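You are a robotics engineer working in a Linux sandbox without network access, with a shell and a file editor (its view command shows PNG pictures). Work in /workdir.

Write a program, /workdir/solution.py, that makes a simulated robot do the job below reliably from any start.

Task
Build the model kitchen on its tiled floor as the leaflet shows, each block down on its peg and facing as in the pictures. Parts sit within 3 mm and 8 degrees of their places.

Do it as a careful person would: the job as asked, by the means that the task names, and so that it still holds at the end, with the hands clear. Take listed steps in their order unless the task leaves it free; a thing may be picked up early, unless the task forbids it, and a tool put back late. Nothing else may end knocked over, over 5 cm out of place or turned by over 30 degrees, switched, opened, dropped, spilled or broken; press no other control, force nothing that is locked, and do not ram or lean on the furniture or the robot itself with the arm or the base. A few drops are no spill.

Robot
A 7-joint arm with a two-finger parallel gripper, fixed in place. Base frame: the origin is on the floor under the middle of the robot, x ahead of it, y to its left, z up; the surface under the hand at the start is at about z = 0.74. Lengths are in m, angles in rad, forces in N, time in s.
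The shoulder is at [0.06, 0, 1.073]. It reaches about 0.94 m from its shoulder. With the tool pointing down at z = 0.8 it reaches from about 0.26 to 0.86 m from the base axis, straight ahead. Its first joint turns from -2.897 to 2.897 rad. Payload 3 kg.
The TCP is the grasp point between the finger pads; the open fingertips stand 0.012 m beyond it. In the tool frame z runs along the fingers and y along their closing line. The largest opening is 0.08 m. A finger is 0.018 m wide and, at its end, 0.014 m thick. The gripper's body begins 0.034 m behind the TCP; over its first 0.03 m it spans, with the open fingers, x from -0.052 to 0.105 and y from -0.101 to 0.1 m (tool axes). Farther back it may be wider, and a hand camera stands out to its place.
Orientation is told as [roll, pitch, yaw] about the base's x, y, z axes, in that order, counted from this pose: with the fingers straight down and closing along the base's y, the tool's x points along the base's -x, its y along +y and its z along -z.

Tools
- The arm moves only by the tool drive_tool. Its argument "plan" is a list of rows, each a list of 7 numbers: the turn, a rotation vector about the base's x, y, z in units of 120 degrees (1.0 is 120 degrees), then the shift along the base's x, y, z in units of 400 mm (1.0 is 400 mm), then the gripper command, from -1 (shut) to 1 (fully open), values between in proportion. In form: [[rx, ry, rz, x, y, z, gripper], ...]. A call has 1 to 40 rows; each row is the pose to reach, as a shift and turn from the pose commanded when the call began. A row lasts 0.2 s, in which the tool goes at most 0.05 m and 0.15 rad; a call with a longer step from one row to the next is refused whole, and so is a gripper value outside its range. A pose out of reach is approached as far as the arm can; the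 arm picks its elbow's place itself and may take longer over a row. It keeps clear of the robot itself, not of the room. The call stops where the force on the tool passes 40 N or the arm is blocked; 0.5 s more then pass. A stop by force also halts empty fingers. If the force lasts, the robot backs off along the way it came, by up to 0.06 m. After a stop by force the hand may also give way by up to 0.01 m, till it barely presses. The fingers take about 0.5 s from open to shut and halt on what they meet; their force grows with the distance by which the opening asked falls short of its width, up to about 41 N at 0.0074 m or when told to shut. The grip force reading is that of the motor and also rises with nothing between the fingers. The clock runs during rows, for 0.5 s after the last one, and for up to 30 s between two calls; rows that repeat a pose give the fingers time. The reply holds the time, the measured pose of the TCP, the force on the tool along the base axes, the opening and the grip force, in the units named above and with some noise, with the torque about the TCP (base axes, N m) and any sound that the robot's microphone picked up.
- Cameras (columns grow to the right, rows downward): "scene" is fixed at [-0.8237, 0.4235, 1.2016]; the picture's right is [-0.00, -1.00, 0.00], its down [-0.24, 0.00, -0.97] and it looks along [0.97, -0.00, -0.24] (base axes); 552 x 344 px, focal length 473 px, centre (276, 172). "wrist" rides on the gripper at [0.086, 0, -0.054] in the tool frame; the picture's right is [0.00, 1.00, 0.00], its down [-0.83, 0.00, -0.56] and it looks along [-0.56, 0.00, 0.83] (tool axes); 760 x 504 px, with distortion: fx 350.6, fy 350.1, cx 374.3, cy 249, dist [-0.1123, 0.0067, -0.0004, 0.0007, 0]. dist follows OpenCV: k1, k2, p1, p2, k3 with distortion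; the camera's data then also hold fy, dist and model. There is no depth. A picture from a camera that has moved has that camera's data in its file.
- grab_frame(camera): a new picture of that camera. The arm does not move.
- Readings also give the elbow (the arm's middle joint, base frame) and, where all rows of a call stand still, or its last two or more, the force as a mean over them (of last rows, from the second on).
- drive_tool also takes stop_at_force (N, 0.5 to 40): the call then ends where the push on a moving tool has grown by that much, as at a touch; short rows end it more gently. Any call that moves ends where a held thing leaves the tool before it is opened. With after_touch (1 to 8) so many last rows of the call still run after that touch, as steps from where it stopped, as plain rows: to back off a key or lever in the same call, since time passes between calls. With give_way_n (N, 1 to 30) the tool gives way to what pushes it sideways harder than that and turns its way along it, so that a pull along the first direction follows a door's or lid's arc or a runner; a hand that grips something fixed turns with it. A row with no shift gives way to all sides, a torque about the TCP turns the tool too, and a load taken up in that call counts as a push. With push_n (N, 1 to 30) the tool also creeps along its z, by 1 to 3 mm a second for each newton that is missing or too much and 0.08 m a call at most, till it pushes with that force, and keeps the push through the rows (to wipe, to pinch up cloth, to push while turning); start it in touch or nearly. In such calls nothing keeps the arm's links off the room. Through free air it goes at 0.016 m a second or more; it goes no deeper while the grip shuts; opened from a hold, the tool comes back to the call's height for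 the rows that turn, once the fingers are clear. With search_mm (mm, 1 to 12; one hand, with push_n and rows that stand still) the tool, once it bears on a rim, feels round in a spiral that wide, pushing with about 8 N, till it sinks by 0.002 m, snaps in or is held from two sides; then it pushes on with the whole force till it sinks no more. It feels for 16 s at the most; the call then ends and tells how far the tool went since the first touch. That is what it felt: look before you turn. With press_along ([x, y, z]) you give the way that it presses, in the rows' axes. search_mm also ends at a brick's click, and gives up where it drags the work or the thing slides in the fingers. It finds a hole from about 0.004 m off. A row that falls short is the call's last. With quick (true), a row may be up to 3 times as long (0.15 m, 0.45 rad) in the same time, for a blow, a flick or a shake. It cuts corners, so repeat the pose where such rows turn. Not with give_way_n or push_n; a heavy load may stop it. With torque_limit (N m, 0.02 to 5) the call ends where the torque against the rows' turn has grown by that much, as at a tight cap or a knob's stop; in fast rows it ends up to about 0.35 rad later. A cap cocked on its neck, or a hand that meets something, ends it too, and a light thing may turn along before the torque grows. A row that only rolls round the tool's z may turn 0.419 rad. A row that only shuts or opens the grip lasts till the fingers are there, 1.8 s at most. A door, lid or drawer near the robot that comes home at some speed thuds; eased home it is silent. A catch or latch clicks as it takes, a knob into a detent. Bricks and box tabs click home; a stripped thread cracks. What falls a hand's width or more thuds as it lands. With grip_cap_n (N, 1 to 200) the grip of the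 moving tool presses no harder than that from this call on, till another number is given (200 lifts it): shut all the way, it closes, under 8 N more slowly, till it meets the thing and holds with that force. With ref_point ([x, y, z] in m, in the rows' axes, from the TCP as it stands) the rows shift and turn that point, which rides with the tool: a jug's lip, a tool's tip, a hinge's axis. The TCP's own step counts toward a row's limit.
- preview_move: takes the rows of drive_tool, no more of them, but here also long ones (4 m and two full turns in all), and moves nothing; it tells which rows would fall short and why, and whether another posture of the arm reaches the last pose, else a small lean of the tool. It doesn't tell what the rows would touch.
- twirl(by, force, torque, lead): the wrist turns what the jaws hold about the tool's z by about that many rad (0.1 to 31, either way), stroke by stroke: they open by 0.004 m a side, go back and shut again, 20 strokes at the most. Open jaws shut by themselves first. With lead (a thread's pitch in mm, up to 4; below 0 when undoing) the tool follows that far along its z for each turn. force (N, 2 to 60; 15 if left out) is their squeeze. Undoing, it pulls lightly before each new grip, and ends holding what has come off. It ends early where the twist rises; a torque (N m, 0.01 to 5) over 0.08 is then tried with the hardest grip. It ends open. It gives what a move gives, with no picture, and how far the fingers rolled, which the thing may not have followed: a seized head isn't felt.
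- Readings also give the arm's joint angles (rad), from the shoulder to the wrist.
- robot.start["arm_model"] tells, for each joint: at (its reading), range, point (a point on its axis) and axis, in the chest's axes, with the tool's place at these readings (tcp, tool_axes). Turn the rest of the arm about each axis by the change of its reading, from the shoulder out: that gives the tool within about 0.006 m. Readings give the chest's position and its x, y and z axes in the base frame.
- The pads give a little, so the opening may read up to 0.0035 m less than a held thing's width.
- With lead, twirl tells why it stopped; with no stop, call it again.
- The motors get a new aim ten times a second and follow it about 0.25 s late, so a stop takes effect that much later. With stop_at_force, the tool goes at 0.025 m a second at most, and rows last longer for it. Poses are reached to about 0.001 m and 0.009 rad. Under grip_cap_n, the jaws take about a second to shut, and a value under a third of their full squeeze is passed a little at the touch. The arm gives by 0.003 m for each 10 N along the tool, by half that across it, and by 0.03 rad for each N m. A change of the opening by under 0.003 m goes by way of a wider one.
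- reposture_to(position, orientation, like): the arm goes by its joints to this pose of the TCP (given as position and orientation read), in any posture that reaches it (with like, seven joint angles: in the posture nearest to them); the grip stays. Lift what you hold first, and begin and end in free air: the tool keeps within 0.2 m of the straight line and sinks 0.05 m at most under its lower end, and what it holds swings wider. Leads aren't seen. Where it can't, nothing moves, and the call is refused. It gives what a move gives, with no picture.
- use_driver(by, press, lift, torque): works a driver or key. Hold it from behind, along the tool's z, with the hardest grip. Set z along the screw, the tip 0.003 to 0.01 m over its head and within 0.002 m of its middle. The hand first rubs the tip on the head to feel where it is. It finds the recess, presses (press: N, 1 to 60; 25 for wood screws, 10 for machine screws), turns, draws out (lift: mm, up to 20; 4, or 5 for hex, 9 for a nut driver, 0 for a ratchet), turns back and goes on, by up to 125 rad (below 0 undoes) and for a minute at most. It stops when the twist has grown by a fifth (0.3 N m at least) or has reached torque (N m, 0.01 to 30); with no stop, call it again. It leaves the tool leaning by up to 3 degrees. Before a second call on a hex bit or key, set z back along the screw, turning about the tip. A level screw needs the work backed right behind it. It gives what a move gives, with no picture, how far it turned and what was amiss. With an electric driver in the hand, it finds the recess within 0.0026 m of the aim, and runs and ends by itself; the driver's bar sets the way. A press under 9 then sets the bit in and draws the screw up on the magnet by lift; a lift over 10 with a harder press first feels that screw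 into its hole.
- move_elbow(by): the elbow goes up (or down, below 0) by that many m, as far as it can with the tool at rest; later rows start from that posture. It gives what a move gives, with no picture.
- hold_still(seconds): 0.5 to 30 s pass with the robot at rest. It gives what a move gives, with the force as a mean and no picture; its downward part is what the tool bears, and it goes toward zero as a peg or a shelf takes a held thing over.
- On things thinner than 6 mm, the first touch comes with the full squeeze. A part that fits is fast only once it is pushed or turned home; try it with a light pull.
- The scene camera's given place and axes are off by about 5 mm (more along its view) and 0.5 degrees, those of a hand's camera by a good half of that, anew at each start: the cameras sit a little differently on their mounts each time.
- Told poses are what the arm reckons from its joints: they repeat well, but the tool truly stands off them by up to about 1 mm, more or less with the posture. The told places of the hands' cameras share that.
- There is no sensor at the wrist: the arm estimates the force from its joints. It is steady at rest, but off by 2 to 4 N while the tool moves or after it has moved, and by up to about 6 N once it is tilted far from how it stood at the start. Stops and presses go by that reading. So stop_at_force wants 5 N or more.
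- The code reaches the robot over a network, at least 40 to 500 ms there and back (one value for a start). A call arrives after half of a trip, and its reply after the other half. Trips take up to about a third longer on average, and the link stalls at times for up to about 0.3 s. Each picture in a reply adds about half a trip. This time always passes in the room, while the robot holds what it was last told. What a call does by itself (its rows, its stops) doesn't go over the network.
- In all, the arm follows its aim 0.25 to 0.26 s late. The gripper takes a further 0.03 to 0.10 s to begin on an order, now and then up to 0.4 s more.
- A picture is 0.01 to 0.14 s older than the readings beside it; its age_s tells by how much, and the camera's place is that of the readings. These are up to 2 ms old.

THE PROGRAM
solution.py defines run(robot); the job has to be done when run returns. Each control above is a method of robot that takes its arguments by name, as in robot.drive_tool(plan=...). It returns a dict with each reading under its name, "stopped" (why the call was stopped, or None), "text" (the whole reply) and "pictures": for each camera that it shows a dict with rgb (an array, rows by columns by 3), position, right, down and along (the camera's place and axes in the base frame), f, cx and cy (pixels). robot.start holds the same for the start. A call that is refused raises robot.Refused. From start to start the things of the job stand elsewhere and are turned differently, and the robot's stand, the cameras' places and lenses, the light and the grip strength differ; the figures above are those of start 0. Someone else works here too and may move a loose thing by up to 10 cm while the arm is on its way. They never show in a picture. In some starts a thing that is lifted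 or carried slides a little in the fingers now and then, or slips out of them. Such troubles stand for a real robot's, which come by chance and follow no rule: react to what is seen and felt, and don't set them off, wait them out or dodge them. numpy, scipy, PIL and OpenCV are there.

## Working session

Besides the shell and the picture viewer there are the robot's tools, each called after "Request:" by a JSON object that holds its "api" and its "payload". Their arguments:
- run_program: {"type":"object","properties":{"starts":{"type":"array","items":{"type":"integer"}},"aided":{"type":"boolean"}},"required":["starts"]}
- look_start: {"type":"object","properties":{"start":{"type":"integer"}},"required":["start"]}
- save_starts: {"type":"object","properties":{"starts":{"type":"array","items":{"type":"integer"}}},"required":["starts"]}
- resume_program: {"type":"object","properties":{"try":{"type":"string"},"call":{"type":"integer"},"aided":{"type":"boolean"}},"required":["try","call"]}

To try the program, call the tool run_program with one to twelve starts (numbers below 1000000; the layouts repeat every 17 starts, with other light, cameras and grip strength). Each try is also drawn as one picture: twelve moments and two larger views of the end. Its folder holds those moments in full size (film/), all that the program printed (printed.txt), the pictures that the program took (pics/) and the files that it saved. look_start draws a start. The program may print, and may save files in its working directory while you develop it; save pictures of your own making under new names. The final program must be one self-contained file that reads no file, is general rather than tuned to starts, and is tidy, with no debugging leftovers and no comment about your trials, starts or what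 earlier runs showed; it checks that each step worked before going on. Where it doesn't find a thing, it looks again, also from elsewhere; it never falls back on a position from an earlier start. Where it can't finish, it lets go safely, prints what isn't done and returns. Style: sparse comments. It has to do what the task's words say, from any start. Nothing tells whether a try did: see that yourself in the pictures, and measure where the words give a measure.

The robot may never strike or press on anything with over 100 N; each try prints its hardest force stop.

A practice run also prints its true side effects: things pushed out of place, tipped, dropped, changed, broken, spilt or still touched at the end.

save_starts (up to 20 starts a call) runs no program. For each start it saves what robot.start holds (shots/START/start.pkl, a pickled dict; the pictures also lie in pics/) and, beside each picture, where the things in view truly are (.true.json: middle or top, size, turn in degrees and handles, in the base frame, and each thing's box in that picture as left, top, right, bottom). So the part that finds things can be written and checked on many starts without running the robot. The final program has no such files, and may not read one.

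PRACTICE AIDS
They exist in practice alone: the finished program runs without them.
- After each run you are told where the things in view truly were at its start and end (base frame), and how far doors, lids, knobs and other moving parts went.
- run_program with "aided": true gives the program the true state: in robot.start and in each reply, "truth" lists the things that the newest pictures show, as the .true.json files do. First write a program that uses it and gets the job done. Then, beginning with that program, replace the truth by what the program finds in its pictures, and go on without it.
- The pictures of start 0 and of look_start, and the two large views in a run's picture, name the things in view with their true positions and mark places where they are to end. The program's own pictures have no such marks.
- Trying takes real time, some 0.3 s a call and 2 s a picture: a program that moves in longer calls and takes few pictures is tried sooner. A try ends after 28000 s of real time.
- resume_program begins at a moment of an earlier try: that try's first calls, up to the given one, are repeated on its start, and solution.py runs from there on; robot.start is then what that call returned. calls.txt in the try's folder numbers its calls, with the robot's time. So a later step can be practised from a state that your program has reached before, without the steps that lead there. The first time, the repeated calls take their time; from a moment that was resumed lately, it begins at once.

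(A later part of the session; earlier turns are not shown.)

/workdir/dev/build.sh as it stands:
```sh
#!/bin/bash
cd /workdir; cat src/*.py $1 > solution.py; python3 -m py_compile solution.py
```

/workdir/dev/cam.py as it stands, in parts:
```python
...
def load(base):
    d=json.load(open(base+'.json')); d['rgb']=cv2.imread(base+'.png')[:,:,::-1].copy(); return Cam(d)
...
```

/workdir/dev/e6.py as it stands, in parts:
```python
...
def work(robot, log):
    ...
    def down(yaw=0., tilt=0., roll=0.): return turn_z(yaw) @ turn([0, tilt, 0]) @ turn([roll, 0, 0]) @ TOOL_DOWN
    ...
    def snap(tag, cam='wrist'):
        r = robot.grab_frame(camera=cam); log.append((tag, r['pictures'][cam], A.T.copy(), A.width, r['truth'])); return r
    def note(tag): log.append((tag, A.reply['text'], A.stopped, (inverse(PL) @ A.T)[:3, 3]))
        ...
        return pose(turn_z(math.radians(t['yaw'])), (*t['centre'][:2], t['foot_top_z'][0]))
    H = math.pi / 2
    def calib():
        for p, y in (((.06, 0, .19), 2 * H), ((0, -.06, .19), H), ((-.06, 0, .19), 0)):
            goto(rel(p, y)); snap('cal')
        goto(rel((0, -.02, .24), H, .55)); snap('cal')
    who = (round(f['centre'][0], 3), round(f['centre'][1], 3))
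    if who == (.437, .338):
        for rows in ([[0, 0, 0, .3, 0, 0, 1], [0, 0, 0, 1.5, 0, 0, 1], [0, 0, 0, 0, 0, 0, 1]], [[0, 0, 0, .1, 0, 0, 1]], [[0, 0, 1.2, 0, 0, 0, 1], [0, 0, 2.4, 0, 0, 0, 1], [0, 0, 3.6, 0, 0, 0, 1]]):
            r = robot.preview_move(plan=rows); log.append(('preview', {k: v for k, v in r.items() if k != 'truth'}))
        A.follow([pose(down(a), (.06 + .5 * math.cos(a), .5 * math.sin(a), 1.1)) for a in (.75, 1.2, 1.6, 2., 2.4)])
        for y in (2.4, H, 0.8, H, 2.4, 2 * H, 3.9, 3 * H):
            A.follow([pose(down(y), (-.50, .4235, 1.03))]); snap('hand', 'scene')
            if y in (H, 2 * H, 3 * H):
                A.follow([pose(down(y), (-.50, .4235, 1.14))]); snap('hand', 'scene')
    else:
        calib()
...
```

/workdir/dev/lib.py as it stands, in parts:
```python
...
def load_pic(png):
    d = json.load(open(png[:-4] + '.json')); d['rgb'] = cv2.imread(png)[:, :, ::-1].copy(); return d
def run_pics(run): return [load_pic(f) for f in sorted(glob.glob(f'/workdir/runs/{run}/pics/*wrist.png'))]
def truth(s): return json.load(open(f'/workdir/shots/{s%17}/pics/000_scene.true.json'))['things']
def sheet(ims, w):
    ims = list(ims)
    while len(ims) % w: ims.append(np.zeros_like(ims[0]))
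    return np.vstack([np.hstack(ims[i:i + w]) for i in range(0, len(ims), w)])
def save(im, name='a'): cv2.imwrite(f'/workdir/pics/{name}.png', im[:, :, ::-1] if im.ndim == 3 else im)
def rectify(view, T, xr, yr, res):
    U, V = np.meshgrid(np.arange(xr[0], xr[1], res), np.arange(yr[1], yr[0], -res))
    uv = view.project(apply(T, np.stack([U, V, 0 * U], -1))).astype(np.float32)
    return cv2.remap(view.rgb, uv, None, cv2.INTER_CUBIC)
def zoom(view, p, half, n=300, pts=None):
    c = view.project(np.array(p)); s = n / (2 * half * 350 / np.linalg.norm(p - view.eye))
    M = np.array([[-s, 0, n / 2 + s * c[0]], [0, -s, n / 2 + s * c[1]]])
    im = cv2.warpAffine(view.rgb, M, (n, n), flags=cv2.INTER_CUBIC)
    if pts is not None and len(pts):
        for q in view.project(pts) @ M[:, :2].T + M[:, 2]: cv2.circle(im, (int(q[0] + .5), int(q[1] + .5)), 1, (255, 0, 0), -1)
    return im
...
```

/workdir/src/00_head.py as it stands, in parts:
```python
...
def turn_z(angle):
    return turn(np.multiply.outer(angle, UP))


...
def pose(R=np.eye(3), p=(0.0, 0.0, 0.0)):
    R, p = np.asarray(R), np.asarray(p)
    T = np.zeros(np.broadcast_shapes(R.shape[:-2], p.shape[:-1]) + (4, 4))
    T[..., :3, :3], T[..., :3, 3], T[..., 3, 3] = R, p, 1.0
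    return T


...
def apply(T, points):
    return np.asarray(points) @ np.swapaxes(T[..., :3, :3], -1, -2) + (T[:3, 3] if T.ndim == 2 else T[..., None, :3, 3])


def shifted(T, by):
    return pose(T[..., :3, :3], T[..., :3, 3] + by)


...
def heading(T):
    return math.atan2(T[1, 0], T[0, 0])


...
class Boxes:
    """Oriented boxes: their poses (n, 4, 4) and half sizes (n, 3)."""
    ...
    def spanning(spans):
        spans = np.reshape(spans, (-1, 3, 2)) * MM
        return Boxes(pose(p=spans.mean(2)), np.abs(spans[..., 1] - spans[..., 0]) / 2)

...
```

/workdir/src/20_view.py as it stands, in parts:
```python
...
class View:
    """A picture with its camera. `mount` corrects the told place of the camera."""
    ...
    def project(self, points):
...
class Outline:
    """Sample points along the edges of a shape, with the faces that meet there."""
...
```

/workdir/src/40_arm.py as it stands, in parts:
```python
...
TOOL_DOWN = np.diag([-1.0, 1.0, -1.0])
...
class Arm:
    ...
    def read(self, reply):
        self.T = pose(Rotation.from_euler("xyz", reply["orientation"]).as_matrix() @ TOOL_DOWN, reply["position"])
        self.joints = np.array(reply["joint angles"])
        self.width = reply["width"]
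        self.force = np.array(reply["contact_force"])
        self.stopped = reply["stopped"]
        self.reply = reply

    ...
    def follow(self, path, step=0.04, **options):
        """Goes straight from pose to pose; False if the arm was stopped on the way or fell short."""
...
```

```bash
cd /workdir; cat > /tmp/a.py <<'E'
import sys; sys.path.insert(0,'dev')
from lib import *
L=pickle.load(open('runs/008_start0/log.pkl','rb'))
for e in L: print(e)
L=pickle.load(open('runs/008_start12/log.pkl','rb'))
import re
for e in L:
    if e[0]=='ins': print(e[1],e[2],e[3]*1000,e[4]*1000,e[5],(e[6] or '')[:20])
    elif isinstance(e[1],str):
        t=e[1].split('\n'); print(e[0],e[3]*1000,[x for x in t if x.startswith(('width','grip','contact'))], t[12:])
ims=[e for e in L if e[0].startswith('held')]
save(sheet([cv2.resize(e[1]['rgb'][::-1,::-1][30:290,250:520],None,fx=1,fy=1) for e in ims],6))
E
python3 /tmp/a.py
```

```text
('preview', {'stopped': None, 'text': 'would fall short: row 2, 3 (row 2: the arm is stretched; short by 0.189 m and 0.0 rad; another posture of the arm reaches the last pose)', 'would fall short': 'row 2, 3 (row 2: the arm is stretched; short by 0.189 m and 0.0 rad; another posture of the arm reaches the last pose)', 'pictures': {}})
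('preview', {'stopped': None, 'text': 'every row is in reach', 'every row is in reach': '', 'pictures': {}})
grip [-224.86   -69.155   23.   ] ['contact_force: [0.5, -0.8, 1.0]', 'width: 0.0398', 'grip_force: 35.2'] ['chest axes: [[1.0, 0.0, 0.0], [0.0, 1.0, 0.0], [0.0, 0.0, 1.0]]']
0 0 [20.5768 61.8718 47.9   ] [20.6475 63.0739 38.3   ] [-0.7  0.2  1.3] stopped in row 7: th
1 0 [21.8496 61.7304 47.3   ] [21.5668 63.0032 38.2   ] [-1.3  2.  -0.1] stopped in row 7: th
-1 0 [19.5161 61.6597 48.    ] [20.0818 62.7911 42.7   ] [2.8 1.1 0.1] stopped in row 6: th
2 0 [22.6274 62.084  47.8   ] [23.2638 62.0133 44.3   ] [-0.2  0.8  1.2] stopped in row 4: th
-2 0 [18.6676 62.3668 48.1   ] [19.2333 62.2254 43.8   ] [ 0.3 -0.7 -0.4] stopped in row 5: th
3 0 [24.2538 61.589  48.1   ] [24.2538 62.579  44.1   ] [-0.5  0.6  0.9] stopped in row 4: th
-3 0 [17.5362 62.3668 48.3   ] [17.5362 62.3668 44.2   ] [ 0.2 -0.8  1.8] stopped in row 4: th
0 1 [19.6576 62.6497 48.1   ] [21.0011 63.1446 38.1   ] [-0.9  0.5  2.4] stopped in row 7: th
0 -1 [20.2233 60.8112 47.7   ] [20.294  60.8819 44.3   ] [-0.4  0.4  0.9] stopped in row 4: th
0 2 [20.6475 64.3467 47.5   ] [20.3647 63.6396 42.8   ] [-0.2  1.3 -1.1] stopped in row 4: th
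0 -2 [20.7182 59.7505 48.4   ] [21.0011 59.8919 44.2   ] [-1.1  0.4  1.8] stopped in row 5: th
0 3 [20.2233 64.6296 48.8   ] [20.8597 63.8517 42.3   ] [-0.2 -0.7 -0.4] stopped in row 6: th
0 -3 [20.3647 59.5384 47.5   ] [20.0818 59.5384 44.6   ] [-0.2  0.   1.4] stopped in row 5: th
search [21.4253 63.8517 38.1   ] ['contact_force: [1.1, 0.0, 1.2]', 'width: 0.0398', 'grip_force: 35.0'] ['chest position: [0.0, -0.0001, 1.073]', 'chest axes: [[1.0, 0.0, 0.0], [0.0, 1.0, 0.0], [0.0, 0.0, 1.0]]', 'stopped in row 3: it sank and bears again, or is held from two sides; the commanded pose is now the measured one']
open [21.4253 63.8517 38.    ] ['contact_force: [0.9, -0.1, 1.1]', 'width: 0.0547', 'grip_force: 0.0'] ['chest axes: [[1.0, 0.0, 0.0], [0.0, 1.0, 0.0], [0.0, 0.0, 1.0]]']
peg touch [206.4752  24.8902  49.8   ] ['contact_force: [-0.8, 0.3, 0.9]', 'width: 0.0258', 'grip_force: 0.1'] ["stopped in row 9: the force on the tool changed by as much as was asked; the commanded pose now lies on the row's line, as far along as the tool got"]
grip 8 [206.758   24.4659  49.9   ] ['contact_force: [0.3, 0.6, 0.5]', 'width: 0.0136', 'grip_force: 8.9'] ['chest axes: [[1.0, 0.0, 0.0], [0.0, 1.0, 0.0], [0.0, 0.0, 1.0]]']
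lift [206.6166  24.1831  57.4   ] ['contact_force: [-1.3, 0.9, -1.4]', 'width: 0.0136', 'grip_force: 9.1'] []
hold [206.6166  25.173   57.7   ] ['contact_force: [-0.4, -0.6, -0.6]', 'width: 0.0136', 'grip_force: 9.4'] []
down [207.253   24.3952  49.8   ] ['contact_force: [-0.6, 0.7, 2.1]', 'width: 0.0136', 'grip_force: 9.1'] ["stopped in row 4: the force on the tool changed by as much as was asked; the commanded pose now lies on the row's line, as far along as the tool got"]
peg touch [207.1116  24.8194  49.7   ] ['contact_force: [-0.1, 0.4, 1.3]', 'width: 0.0255', 'grip_force: 0.0'] ["stopped in row 5: the force on the tool changed by as much as was asked; the commanded pose now lies on the row's line, as far along as the tool got"]
grip 15 [207.0409  24.8902  50.1   ] ['contact_force: [-0.8, 0.4, 2.9]', 'width: 0.0136', 'grip_force: 12.2'] ['chest axes: [[1.0, 0.0, 0.0001], [0.0, 1.0, 0.0], [-0.0001, 0.0, 1.0]]']
lift [206.6166  24.7487  57.4   ] ['contact_force: [-0.1, 1.1, -1.8]', 'width: 0.0136', 'grip_force: 12.3'] []
hold [206.4752  24.7487  57.2   ] ['contact_force: [-0.4, 0.4, -0.1]', 'width: 0.0136', 'grip_force: 12.1'] []
down [207.4651  25.3144  50.    ] ['contact_force: [-0.8, -0.1, 1.5]', 'width: 0.0136', 'grip_force: 12.6'] ["stopped in row 4: the force on the tool changed by as much as was asked; the commanded pose now lies on the row's line, as far along as the tool got"]
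peg touch [207.4651  24.8902  49.7   ] ['contact_force: [0.2, 0.3, 2.2]', 'width: 0.0255', 'grip_force: 0.1'] ["stopped in row 5: the force on the tool changed by as much as was asked; the commanded pose now lies on the row's line, as far along as the tool got"]
grip 25 [207.1823  24.4659  49.7   ] ['contact_force: [0.2, -0.6, 1.8]', 'width: 0.0133', 'grip_force: 22.2'] ['chest axes: [[1.0, 0.0, 0.0], [0.0, 1.0, 0.0], [0.0, 0.0, 1.0]]']
lift [207.1116  24.5366  57.6   ] ['contact_force: [-0.1, -0.5, -2.3]', 'width: 0.0133', 'grip_force: 22.6'] []
hold [207.0409  24.3245  57.7   ] ['contact_force: [-0.8, -0.5, -1.0]', 'width: 0.0133', 'grip_force: 22.3'] []
down [207.5358  24.9609  49.9   ] ['contact_force: [-1.3, -0.6, 1.6]', 'width: 0.0133', 'grip_force: 23.0'] ["stopped in row 4: the force on the tool changed by as much as was asked; the commanded pose now lies on the row's line, as far along as the tool got"]
peg touch [207.1116  25.1023  50.    ] ['contact_force: [-0.7, 0.9, 1.9]', 'width: 0.0262', 'grip_force: 0.1'] ["stopped in row 5: the force on the tool changed by as much as was asked; the commanded pose now lies on the row's line, as far along as the tool got"]
grip 200 [207.1116  25.2437  50.3   ] ['contact_force: [-0.4, 0.9, 2.0]', 'width: 0.0133', 'grip_force: 35.0'] ['chest axes: [[1.0, 0.0, 0.0], [0.0, 1.0, 0.0], [0.0, 0.0, 1.0]]']
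lift [207.3237  25.0316  58.    ] ['contact_force: [-0.4, 1.0, -1.9]', 'width: 0.0133', 'grip_force: 34.6'] []
hold [207.1823  24.7487  57.9   ] ['contact_force: [-0.5, 1.5, -0.2]', 'width: 0.0133', 'grip_force: 34.7'] []
down [208.0308  25.3144  50.2   ] ['contact_force: [0.0, 1.6, 1.7]', 'width: 0.0133', 'grip_force: 35.0'] ["stopped in row 4: the force on the tool changed by as much as was asked; the commanded pose now lies on the row's line, as far along as the tool got"]
```

View /workdir/pics/a.png

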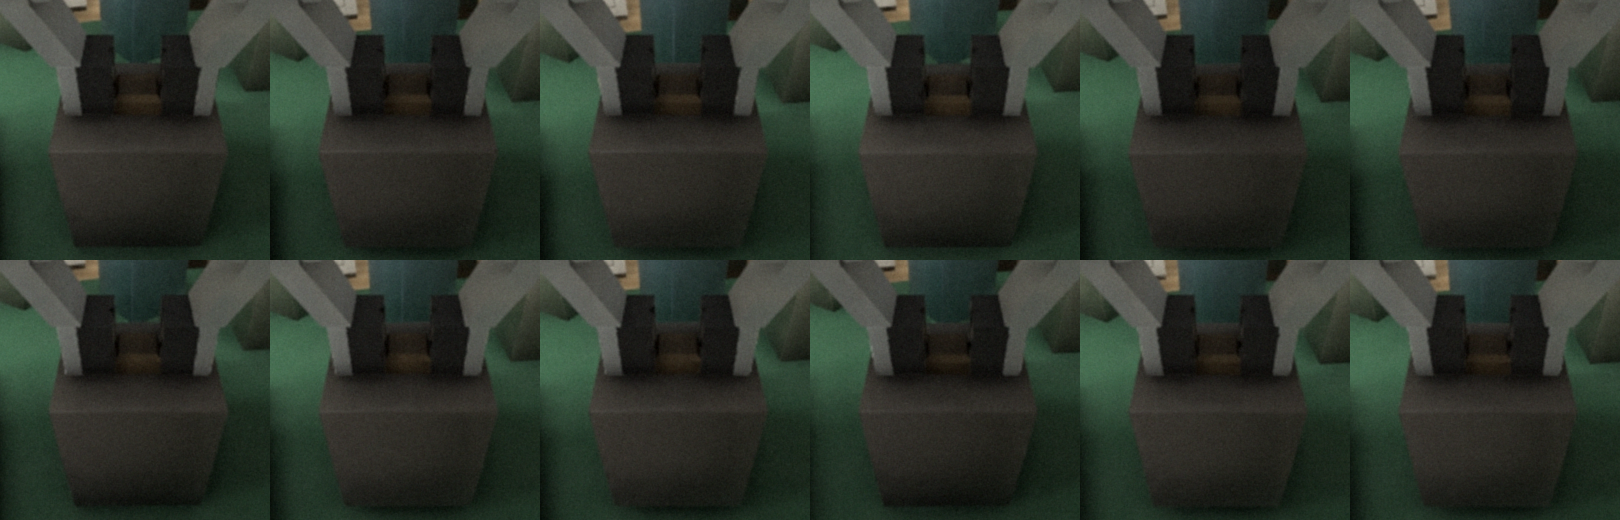

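```bash
cd /workdir
sed -i 's/, \[0, 0, 3.6, 0, 0, 0, 1\]\]/, [0, 0, 3.2, 0, 0, 0, 1]]/' dev/e6.py; dev/build.sh dev/e6.py; sed -n 68,80p runs/008_start12/calls.txt
cat > /tmp/a.py <<'E'
import sys; sys.path.insert(0,'dev')
from lib import *
L=pickle.load(open('runs/008_start12/log.pkl','rb'))
PL=pose(turn_z(-math.pi/4),(.366,.338,.765))
ims=[zoom(View(e[1]),apply(PL,np.array([.185,-.0475,-.008])),.03,230) for e in L if e[0]=='scale']
P=run_pics('007_start12')[-5:]
ims+=[zoom(View(p),apply(PL,np.array([.081,-.1285,-.008])),.035,230) for p in P]
a=sheet([(255*(i/255.)**.65).astype(np.uint8) for i in ims],7)
b=sheet([cv2.resize(e[1]['rgb'][::-1,::-1],(536,355)) for e in L if e[0]=='top'],3)
save(np.vstack([a[:,:1608],b]))
E
python3 /tmp/a.py
```

```text
68 106.9 s grab_frame
69 108.2 s drive_tool
70 113.4 s drive_tool
71 113.9 s grab_frame
72 115.4 s drive_tool
73 116.8 s drive_tool
74 117.2 s grab_frame
75 118.7 s drive_tool
76 123.4 s drive_tool
77 126.1 s drive_tool
78 128.2 s drive_tool
79 128.6 s grab_frame
80 130.3 s drive_tool
```

Request:
{"api": "run_program", "payload": {"starts": [0], "aided": true}}

```text
start 0: the program ran to its end; ended at 34 s after 28 calls; force stops 0; side effects: none; picture: runs/009_start0/film.png
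truly, at the start (base frame, m): model floor middle [0.437, 0.338, 0.76], turned -45.0 degrees; wide drawer block middle [0.128, 0.647, 0.779], turned 165.0 degrees; hob worktop block middle [0.169, 0.429, 0.757], turned -75.0 degrees; splashback block middle [0.413, 0.72, 0.76], turned -111.0 degrees; cooker hood block middle [0.257, 0.742, 0.775], turned -52.0 degrees; low drawer block middle [0.346, 0.228, 0.765], turned -149.0 degrees; double oven block middle [0.334, 0.784, 0.778], turned 89.0 degrees; top cupboard block middle [0.194, 0.725, 0.772], turned -27.0 degrees; tall larder block middle [0.639, 0.094, 0.823], turned -76.0 degrees; low drawer block middle [0.24, 0.489, 0.769], turned -178.0 degrees; coffee machine block middle [0.319, 0.506, 0.788], turned 33.0 degrees; top cupboard block middle [0.442, 0.561, 0.772], turned -171.0 degrees; tall larder block middle [0.713, 0.059, 0.823], turned 73.0 degrees; tall fridge block middle [0.626, -0.019, 0.823], turned -149.0 degrees; island unit block middle [0.762, -0.005, 0.774], turned -45.0 degrees; island unit block middle [0.866, 0.232, 0.773], turned 122.0 degrees
truly, at the end (base frame, m): model floor middle [0.437, 0.338, 0.76], turned -45.0 degrees; wide drawer block middle [0.128, 0.647, 0.779], turned 165.0 degrees; hob worktop block middle [0.169, 0.429, 0.757], turned -75.0 degrees; splashback block middle [0.413, 0.72, 0.76], turned -111.0 degrees; cooker hood block middle [0.257, 0.742, 0.775], turned -52.0 degrees; low drawer block middle [0.346, 0.228, 0.765], turned -149.0 degrees; double oven block middle [0.334, 0.784, 0.778], turned 89.0 degrees; top cupboard block middle [0.194, 0.725, 0.772], turned -27.0 degrees; tall larder block middle [0.639, 0.094, 0.823], turned -76.0 degrees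; low drawer block middle [0.24, 0.489, 0.769], turned -178.0 degrees; coffee machine block middle [0.319, 0.506, 0.788], turned 33.0 degrees; top cupboard block middle [0.442, 0.561, 0.772], turned -171.0 degrees; tall larder block middle [0.713, 0.059, 0.823], turned 73.0 degrees; tall fridge block middle [0.626, -0.019, 0.823], turned -149.0 degrees; island unit block middle [0.762, -0.005, 0.774], turned -45.0 degrees; island unit block middle [0.866, 0.232, 0.773], turned 122.0 degrees
```

View /workdir/pics/a.png

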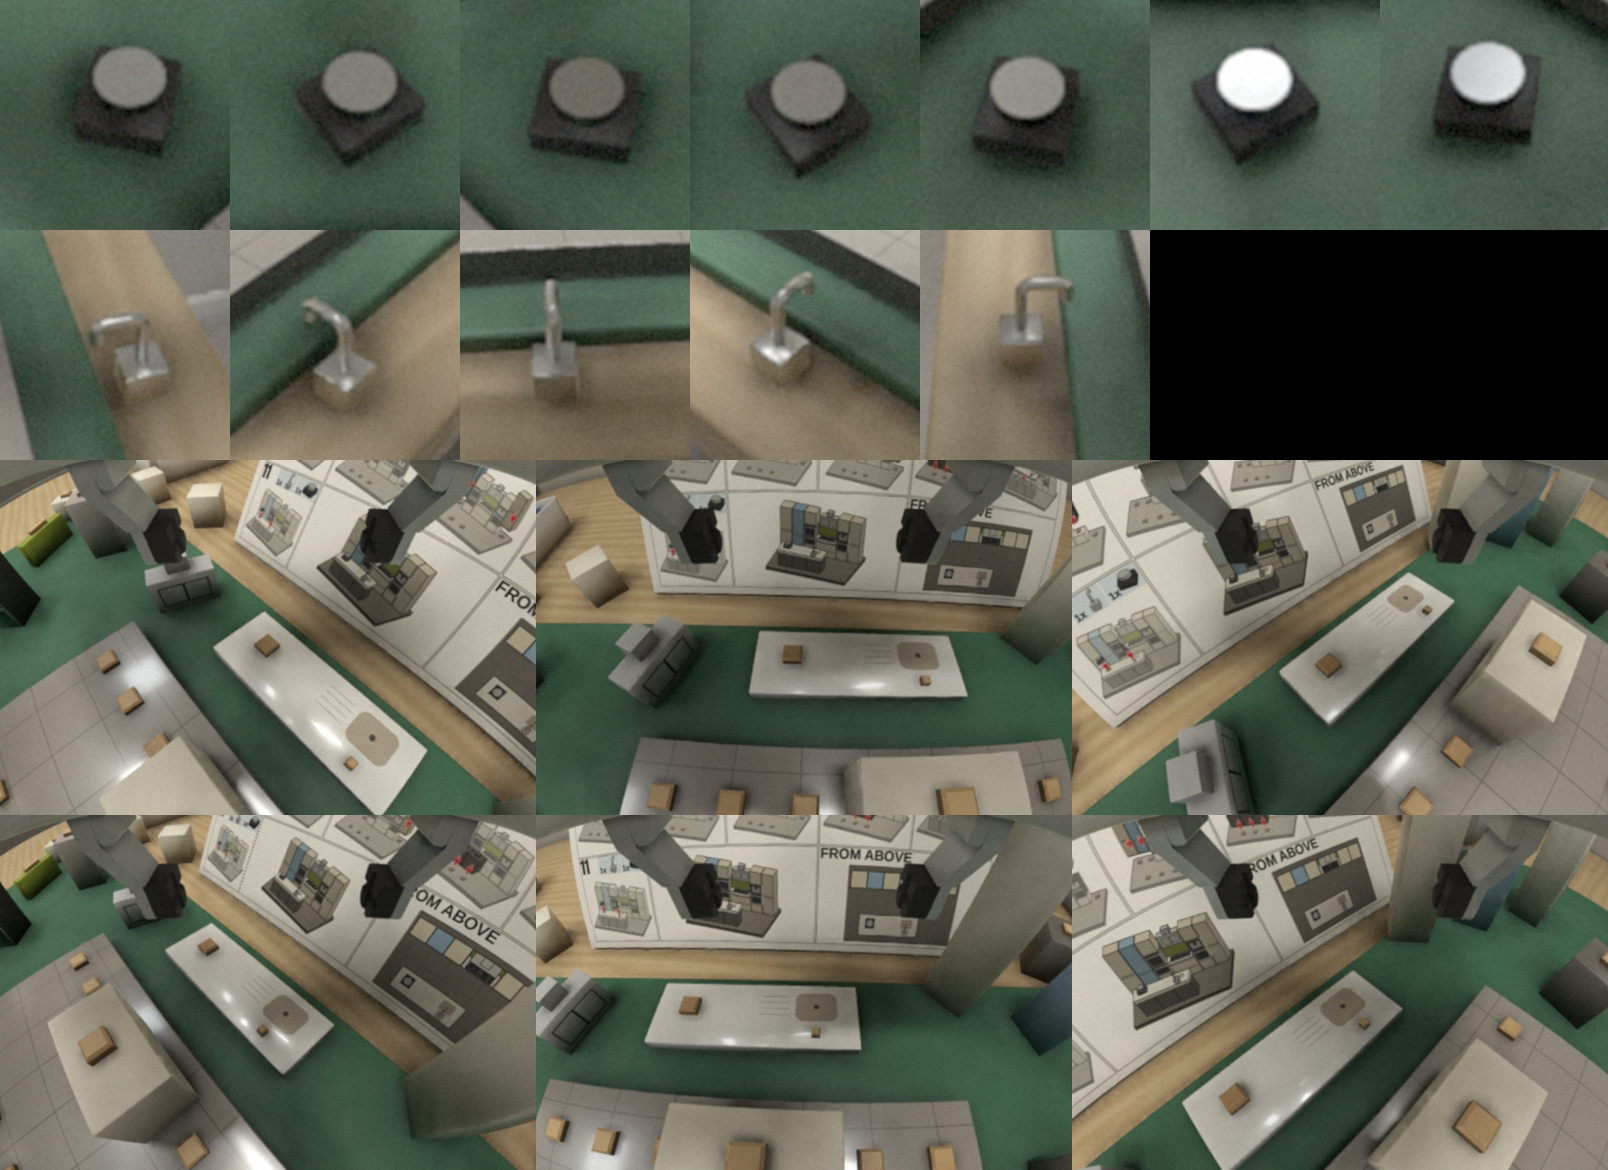

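```bash
cd /workdir; cat > /tmp/a.py <<'E'
import sys; sys.path.insert(0,'dev')
from lib import *
L=pickle.load(open('runs/009_start0/log.pkl','rb'))
print(L[2][1]['text'])
HAND=Boxes.spanning([[-32,32,-102,102,-100,-34],[-9,9,40,54,-12,12.3],[-9,9,-54,-40,-12,12.3],[-45,45,-45,45,-210,-100],[65,107,-22,22,-85,-40]])
ims=[]
for e in L:
    if e[0]!='hand': continue
    v=View(e[1]); im=cv2.resize(v.rgb,None,fx=2,fy=2,interpolation=cv2.INTER_CUBIC)
    o=Outline(HAND,.004)
    for q in v.project(apply(e[2],o.points))*2+.5: cv2.circle(im,(int(q[0]),int(q[1])),0,(255,0,0),-1)
    ims.append(im[:,290:820]); print(heading(e[2]@pose(TOOL_DOWN)),e[2][:3,3])
save(sheet([ims[i] for i in (1,2,3,7,8,10)],3))
E
python3 /tmp/a.py
```

```text
would fall short: row 3 (row 3: joint 2, 7 at its end (1 is at the shoulder); short by 0.001 m and 1.379 rad; another posture of the arm reaches the last pose)
2.124 [-0.1978  0.4196  1.0997]
2.124 [-0.1987  0.4187  1.0999]
2.124 [-0.1986  0.4187  1.0999]
2.124 [-0.1987  0.4187  1.0999]
2.124 [-0.1986  0.4187  1.0999]
2.124 [-0.1986  0.4187  1.0999]
2.124 [-0.1986  0.4187  1.0999]
2.124 [-0.1986  0.4187  1.0999]
2.124 [-0.1986  0.4187  1.0999]
2.124 [-0.1986  0.4187  1.0999]
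2.132 [-0.1997  0.4187  1.0999]
2.132 [-0.1997  0.4187  1.0999]
```

View /workdir/pics/a.png

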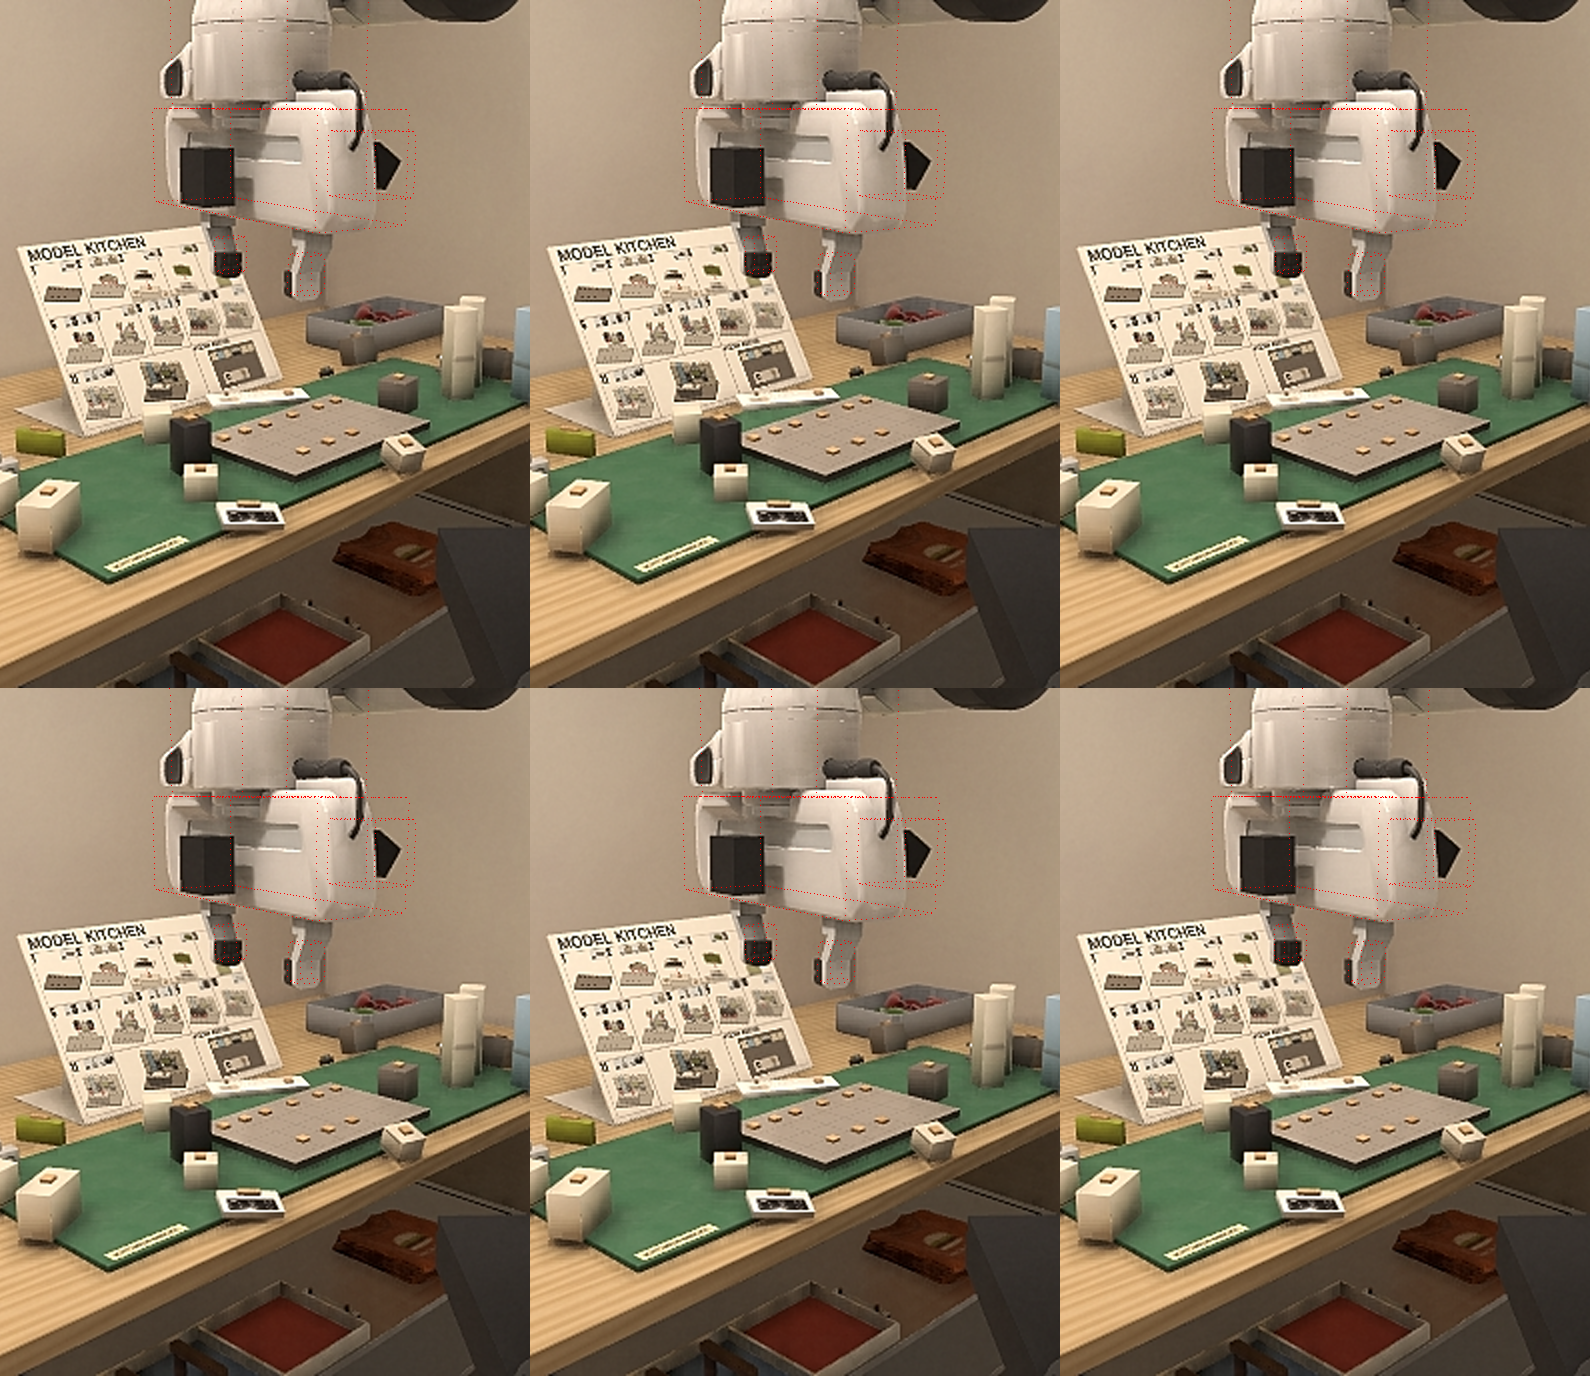

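```bash
cd /workdir; python3 - <<'E'
s=open('dev/e6.py').read()
a=s.index("        for rows in ("); b=s.index("    else:\n        calib()")
s=s[:a]+'''        A.follow([pose(down(a), (.06 + .5 * math.cos(a), .5 * math.sin(a), 1.1)) for a in (.75, 1.2, 1.6, 1.9)])
        for y in (H, 0, H, 2 * H, 3 * H):
            A.follow([pose(down(y), (-.17, .4235, 1.11))]); note('m'); snap('hand', 'scene')
        A.follow([pose(down(2 * H), (-.17, .4235, 1.11))]); A.follow([pose(down(2 * H, -1.2), (-.19, .4235, 1.2))]); note('m'); snap('hand', 'scene')
        A.follow([shifted(A.T, (-.1, 0, 0))]); note('m')
'''+s[b:]
open('dev/e6.py','w').write(s)
E
dev/build.sh dev/e6.py
```

```text
(no output)
```

Request:
{"api": "run_program", "payload": {"starts": [0], "aided": true}}

```text
start 0: the program ran to its end; ended at 37 s after 15 calls; force stops 0; side effects: none; picture: runs/010_start0/film.png
truly, at the start (base frame, m): model floor middle [0.437, 0.338, 0.76], turned -45.0 degrees; wide drawer block middle [0.128, 0.647, 0.779], turned 165.0 degrees; hob worktop block middle [0.169, 0.429, 0.757], turned -75.0 degrees; splashback block middle [0.413, 0.72, 0.76], turned -111.0 degrees; cooker hood block middle [0.257, 0.742, 0.775], turned -52.0 degrees; low drawer block middle [0.346, 0.228, 0.765], turned -149.0 degrees; double oven block middle [0.334, 0.784, 0.778], turned 89.0 degrees; top cupboard block middle [0.194, 0.725, 0.772], turned -27.0 degrees; tall larder block middle [0.639, 0.094, 0.823], turned -76.0 degrees; low drawer block middle [0.24, 0.489, 0.769], turned -178.0 degrees; coffee machine block middle [0.319, 0.506, 0.788], turned 33.0 degrees; top cupboard block middle [0.442, 0.561, 0.772], turned -171.0 degrees; tall larder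 block middle [0.713, 0.059, 0.823], turned 73.0 degrees; tall fridge block middle [0.626, -0.019, 0.823], turned -149.0 degrees; island unit block middle [0.762, -0.005, 0.774], turned -45.0 degrees; island unit block middle [0.866, 0.232, 0.773], turned 122.0 degrees
truly, at the end (base frame, m): model floor middle [0.437, 0.338, 0.76], turned -45.0 degrees; wide drawer block middle [0.128, 0.647, 0.779], turned 165.0 degrees; hob worktop block middle [0.169, 0.429, 0.757], turned -75.0 degrees; splashback block middle [0.413, 0.72, 0.76], turned -111.0 degrees; cooker hood block middle [0.257, 0.742, 0.775], turned -52.0 degrees; low drawer block middle [0.346, 0.228, 0.765], turned -149.0 degrees; double oven block middle [0.334, 0.784, 0.778], turned 89.0 degrees; top cupboard block middle [0.194, 0.725, 0.772], turned -27.0 degrees; tall larder block middle [0.639, 0.094, 0.823], turned -76.0 degrees; low drawer block middle [0.24, 0.489, 0.769], turned -178.0 degrees; coffee machine block middle [0.319, 0.506, 0.788], turned 33.0 degrees; top cupboard block middle [0.442, 0.561, 0.772], turned -171.0 degrees; tall larder block middle [0.713, 0.059, 0.823], turned 73.0 degrees; tall fridge block middle [0.626, -0.019, 0.823], turned -149.0 degrees; island unit block middle [0.762, -0.005, 0.774], turned -45.0 degrees; island unit block middle [0.866, 0.232, 0.773], turned 122.0 degrees
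```

```bash
cd /workdir; cat > /tmp/a.py <<'E'
import sys; sys.path.insert(0,'dev')
from lib import *
L=pickle.load(open('runs/010_start0/log.pkl','rb'))
ims=[]
for e in L:
    if e[0]!='hand': print(e[2], e[1].split('\n')[12:]); continue
    v=View(e[1]); T=e[2]
    k=np.argmax(np.abs(v.T[:3,0]@T[:3,:3]))
    j=2 if abs(v.T[:3,1]@T[:3,2])>.7 else 0
    F=pose(np.array([T[:3,k],-T[:3,j],np.cross(T[:3,k],-T[:3,j])]).T,T[:3,3])
    im=rectify(v,F,(-.13,.13),(-.03,.29) if j==2 else (-.16,.16),.0005)
    for x in range(20,520,40): im[::4,x]=(255,0,0) if x==260 else (0,0,255)
    for y in range(20 if j==2 else 0,640,40): im[y,::4]=(255,0,0) if y in(580,320) and (y==580)==(j==2) else (0,0,255)
    cv2.putText(im,f'right=+{"xyz"[k]} up=-{"xyz"[j]}',(2,14),0,.5,(255,0,0)); ims.append(im)
save(sheet(ims,3))
E
python3 /tmp/a.py
```

```text
None []
None ['chest axes: [[1.0, 0.0, 0.0], [0.0, 1.0, 0.0], [0.0, 0.0, 1.0]]']
None []
None []
None []
None []
None []
```

View /workdir/pics/a.png

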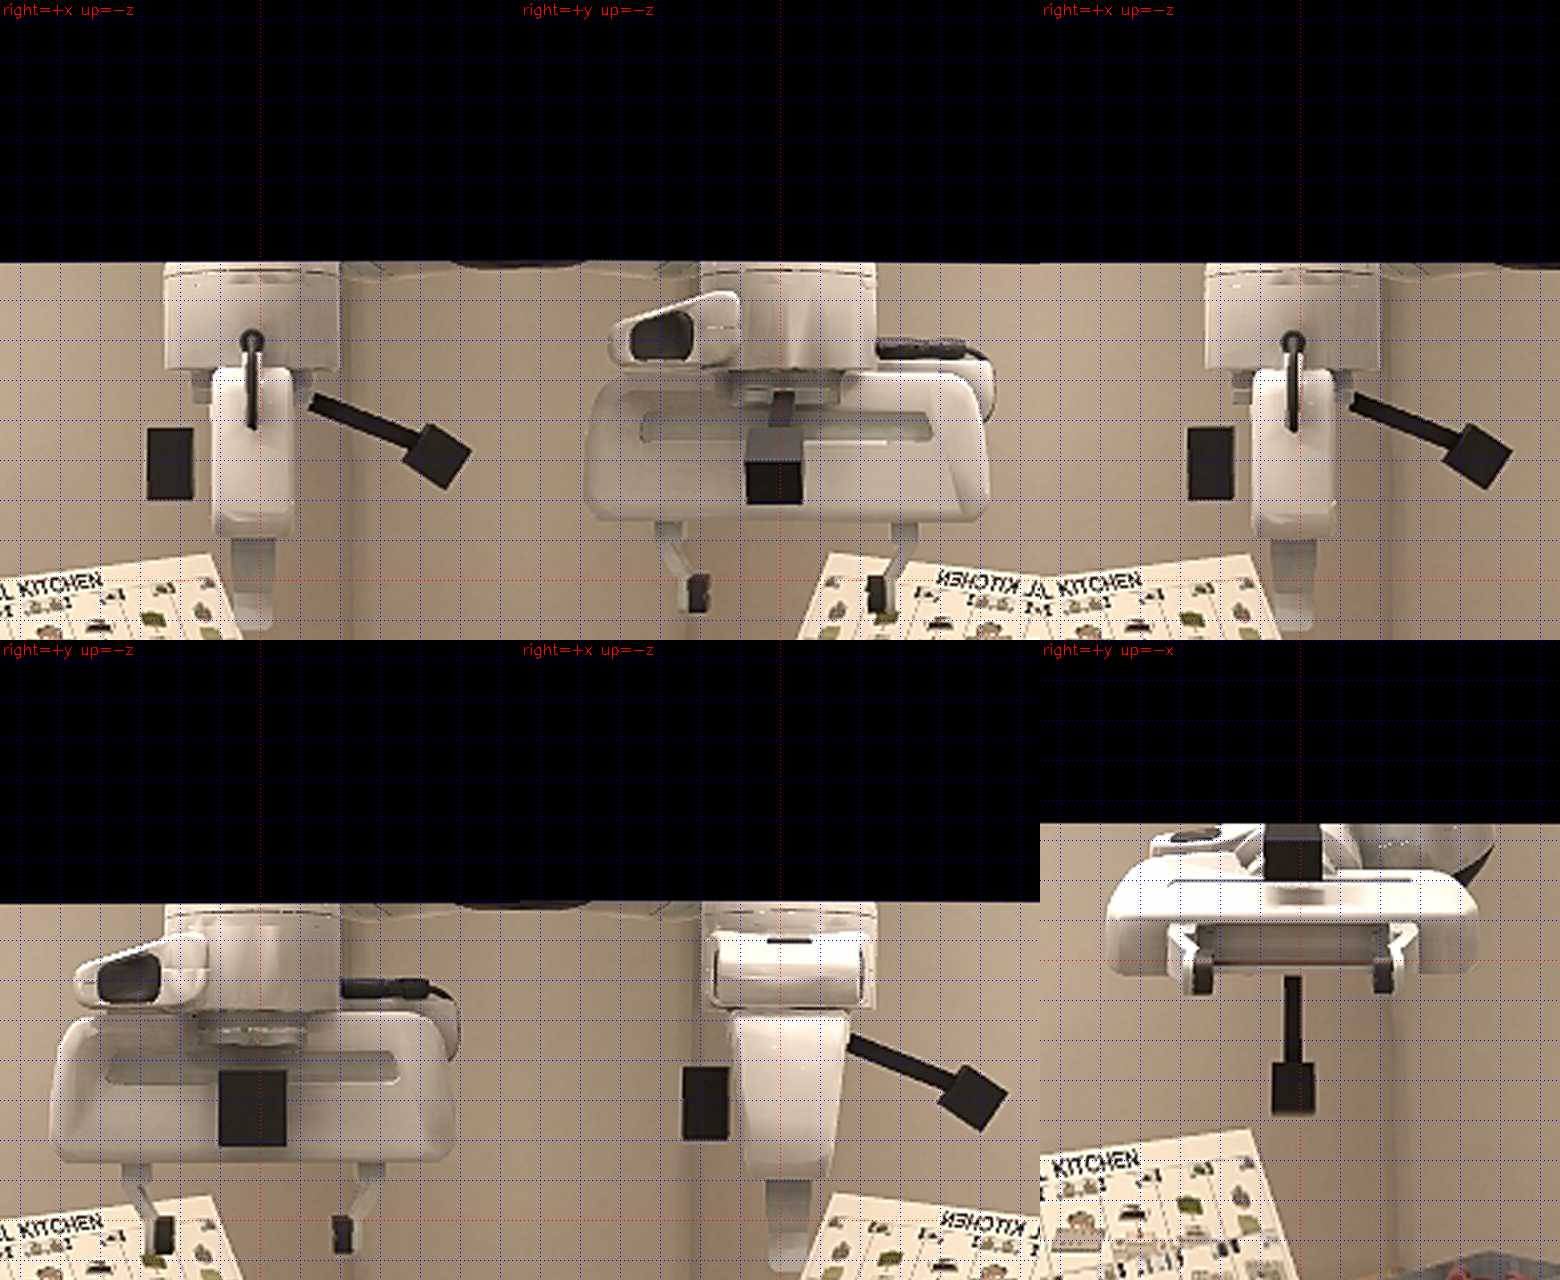

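```bash
cd /workdir
cat > /tmp/a.py <<'E'
import sys; sys.path.insert(0,'dev')
from lib import *
ims=[cv2.resize(load_pic(f'/workdir/shots/{s}/pics/000_wrist.png')['rgb'][::-1,::-1],(266,176),interpolation=cv2.INTER_AREA) for s in range(17)]
a=sheet(ims,6)
b=sheet([cv2.resize(p['rgb'][::-1,::-1],(399,264),interpolation=cv2.INTER_AREA) for p in run_pics('006_start4')[1:13]],4)
save(np.vstack([a,b]))
for s in range(17):
    st=pickle.load(open(f'shots/{s}/start.pkl','rb')); f=truth(s)[0]
    print(s,st['position'],st['orientation'],f['centre'],f['yaw'],st['chest position'],st['arm_model']['point'][0])
E
python3 /tmp/a.py; cat dev/e4.py
```

```text
0 [0.3835, 0.2971, 1.0121] [0.0, 0.0, 0.0] [0.437, 0.338, 0.76] -45.0 [-0.0, 0.0, 1.0732] [0.06, 0.0, 0.0]
1 [0.2581, 0.3267, 1.0045] [0.002, -0.002, 0.002] [0.505, 0.333, 0.76] -46.0 [0.0, -0.0001, 1.0731] [0.06, 0.0, 0.0]
2 [0.5034, 0.1658, 1.0354] [0.002, 0.0, -0.002] [0.556, -0.066, 0.76] -91.0 [0.0001, -0.0001, 1.0729] [0.06, 0.0, 0.0]
3 [0.4824, -0.0514, 0.9971] [0.0, 0.0, 0.0] [0.402, 0.232, 0.76] -45.0 [-0.0001, -0.0001, 1.073] [0.06, 0.0, 0.0]
4 [0.3974, 0.3065, 1.0983] [0.0, 0.0, 0.0] [0.402, 0.373, 0.76] -45.0 [0.0002, -0.0001, 1.073] [0.06, 0.0, 0.0]
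5 [0.4779, 0.0954, 1.0159] [0.002, 0.004, -0.002] [0.402, 0.373, 0.76] -45.0 [0.0, -0.0002, 1.0729] [0.06, 0.0, 0.0]
6 [0.294, 0.4282, 1.0221] [0.0, 0.0, 0.002] [0.42, 0.324, 0.76] 135.0 [0.0001, 0.0001, 1.073] [0.06, 0.0, 0.0]
7 [0.4418, 0.1609, 1.0971] [0.0, 0.0, 0.0] [0.472, 0.303, 0.76] -45.0 [0.0001, -0.0001, 1.0729] [0.06, 0.0, 0.0]
8 [0.3436, 0.4419, 1.0632] [0.0, 0.0, 0.0] [0.402, 0.303, 0.76] -45.0 [-0.0001, -0.0002, 1.0732] [0.06, 0.0, 0.0]
9 [0.3925, 0.0518, 1.0461] [0.0, 0.0, -0.002] [0.472, 0.232, 0.76] -45.0 [-0.0, -0.0001, 1.0729] [0.06, 0.0, 0.0]
10 [0.4229, 0.1031, 1.0557] [0.0, 0.0, 0.0] [0.472, 0.303, 0.76] -45.0 [0.0001, -0.0001, 1.0729] [0.06, 0.0, 0.0]
11 [0.0968, 0.446, 1.0234] [-0.002, 0.0, 0.0] [0.402, 0.444, 0.76] -45.0 [-0.0001, -0.0002, 1.073] [0.06, 0.0, 0.0]
12 [0.3414, 0.4438, 1.0644] [-0.002, 0.002, 0.004] [0.366, 0.338, 0.76] -45.0 [0.0, -0.0001, 1.073] [0.06, 0.0, 0.0]
13 [0.5082, -0.1303, 1.075] [0.0, 0.0, 0.0] [0.435, 0.264, 0.76] -45.0 [0.0001, 0.0, 1.0732] [0.06, 0.0, 0.0]
14 [0.42, 0.2428, 0.9909] [0.0, 0.0, 0.0] [0.455, 0.37, 0.76] -44.0 [-0.0, -0.0, 1.073] [0.06, 0.0, 0.0]
15 [0.3626, 0.2487, 1.0881] [0.0, 0.0, 0.002] [0.366, 0.409, 0.76] -45.0 [-0.0, 0.0001, 1.0729] [0.06, 0.0, 0.0]
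16 [0.4183, 0.2466, 1.0921] [0.0, -0.002, 0.0] [0.472, 0.303, 0.76] -45.0 [-0.0001, 0.0, 1.0731] [0.06, 0.0, 0.0]
def run(robot):
    A = Arm(robot)
    f = [t for t in robot.start['truth'] if t['name'] == 'model floor'][0]
    c = np.array(f['centre']); c[2] = 0
    yaw = math.radians(f['yaw'])
    if f['yaw'] > 90: yaw -= math.pi
    F = rz(yaw)
    def look(e, t, turn=0.0):
        e = c + F @ np.array(e); t = c + F @ np.array(t)
        for _ in range(30):
            p, R = A.cam_pose(e, t, yaw + math.pi / 2 + turn)
            d = p[:2] - [0.06, 0]
            if np.linalg.norm(d) < 0.80: break
            e[:2] -= d / np.linalg.norm(d) * 0.01
        r = A.move(p, R)
        if r['stopped'] or np.linalg.norm(np.array(r['position']) - p) > 0.003: print(e, r['text'])
        robot.grab_frame(camera='wrist')
    look([0.15, 0, 1.02], [0, 0, 0.76], math.pi / 2)
    look([0, -0.12, 1.04], [0, 0.0, 0.76])
    look([-0.15, 0, 1.02], [0, 0, 0.76], -math.pi / 2)
    for x in (-0.17, -0.32, -0.47): look([x, -0.11, 1.08], [x, 0.0, 0.75])
    for x in (-0.40, -0.22): look([x, 0.16, 1.08], [x, 0.18, 0.75])
    look([0, 0.10, 1.05], [0, 0.34, 0.90])
    look([0, 0.14, 1.08], [0, 0.16, 0.75])
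    for x in (0.22, 0.40): look([x, 0.16, 1.09], [x, 0.18, 0.75])
    for x in (0.47, 0.32, 0.17): look([x, -0.11, 1.09], [x, 0.0, 0.75])
```

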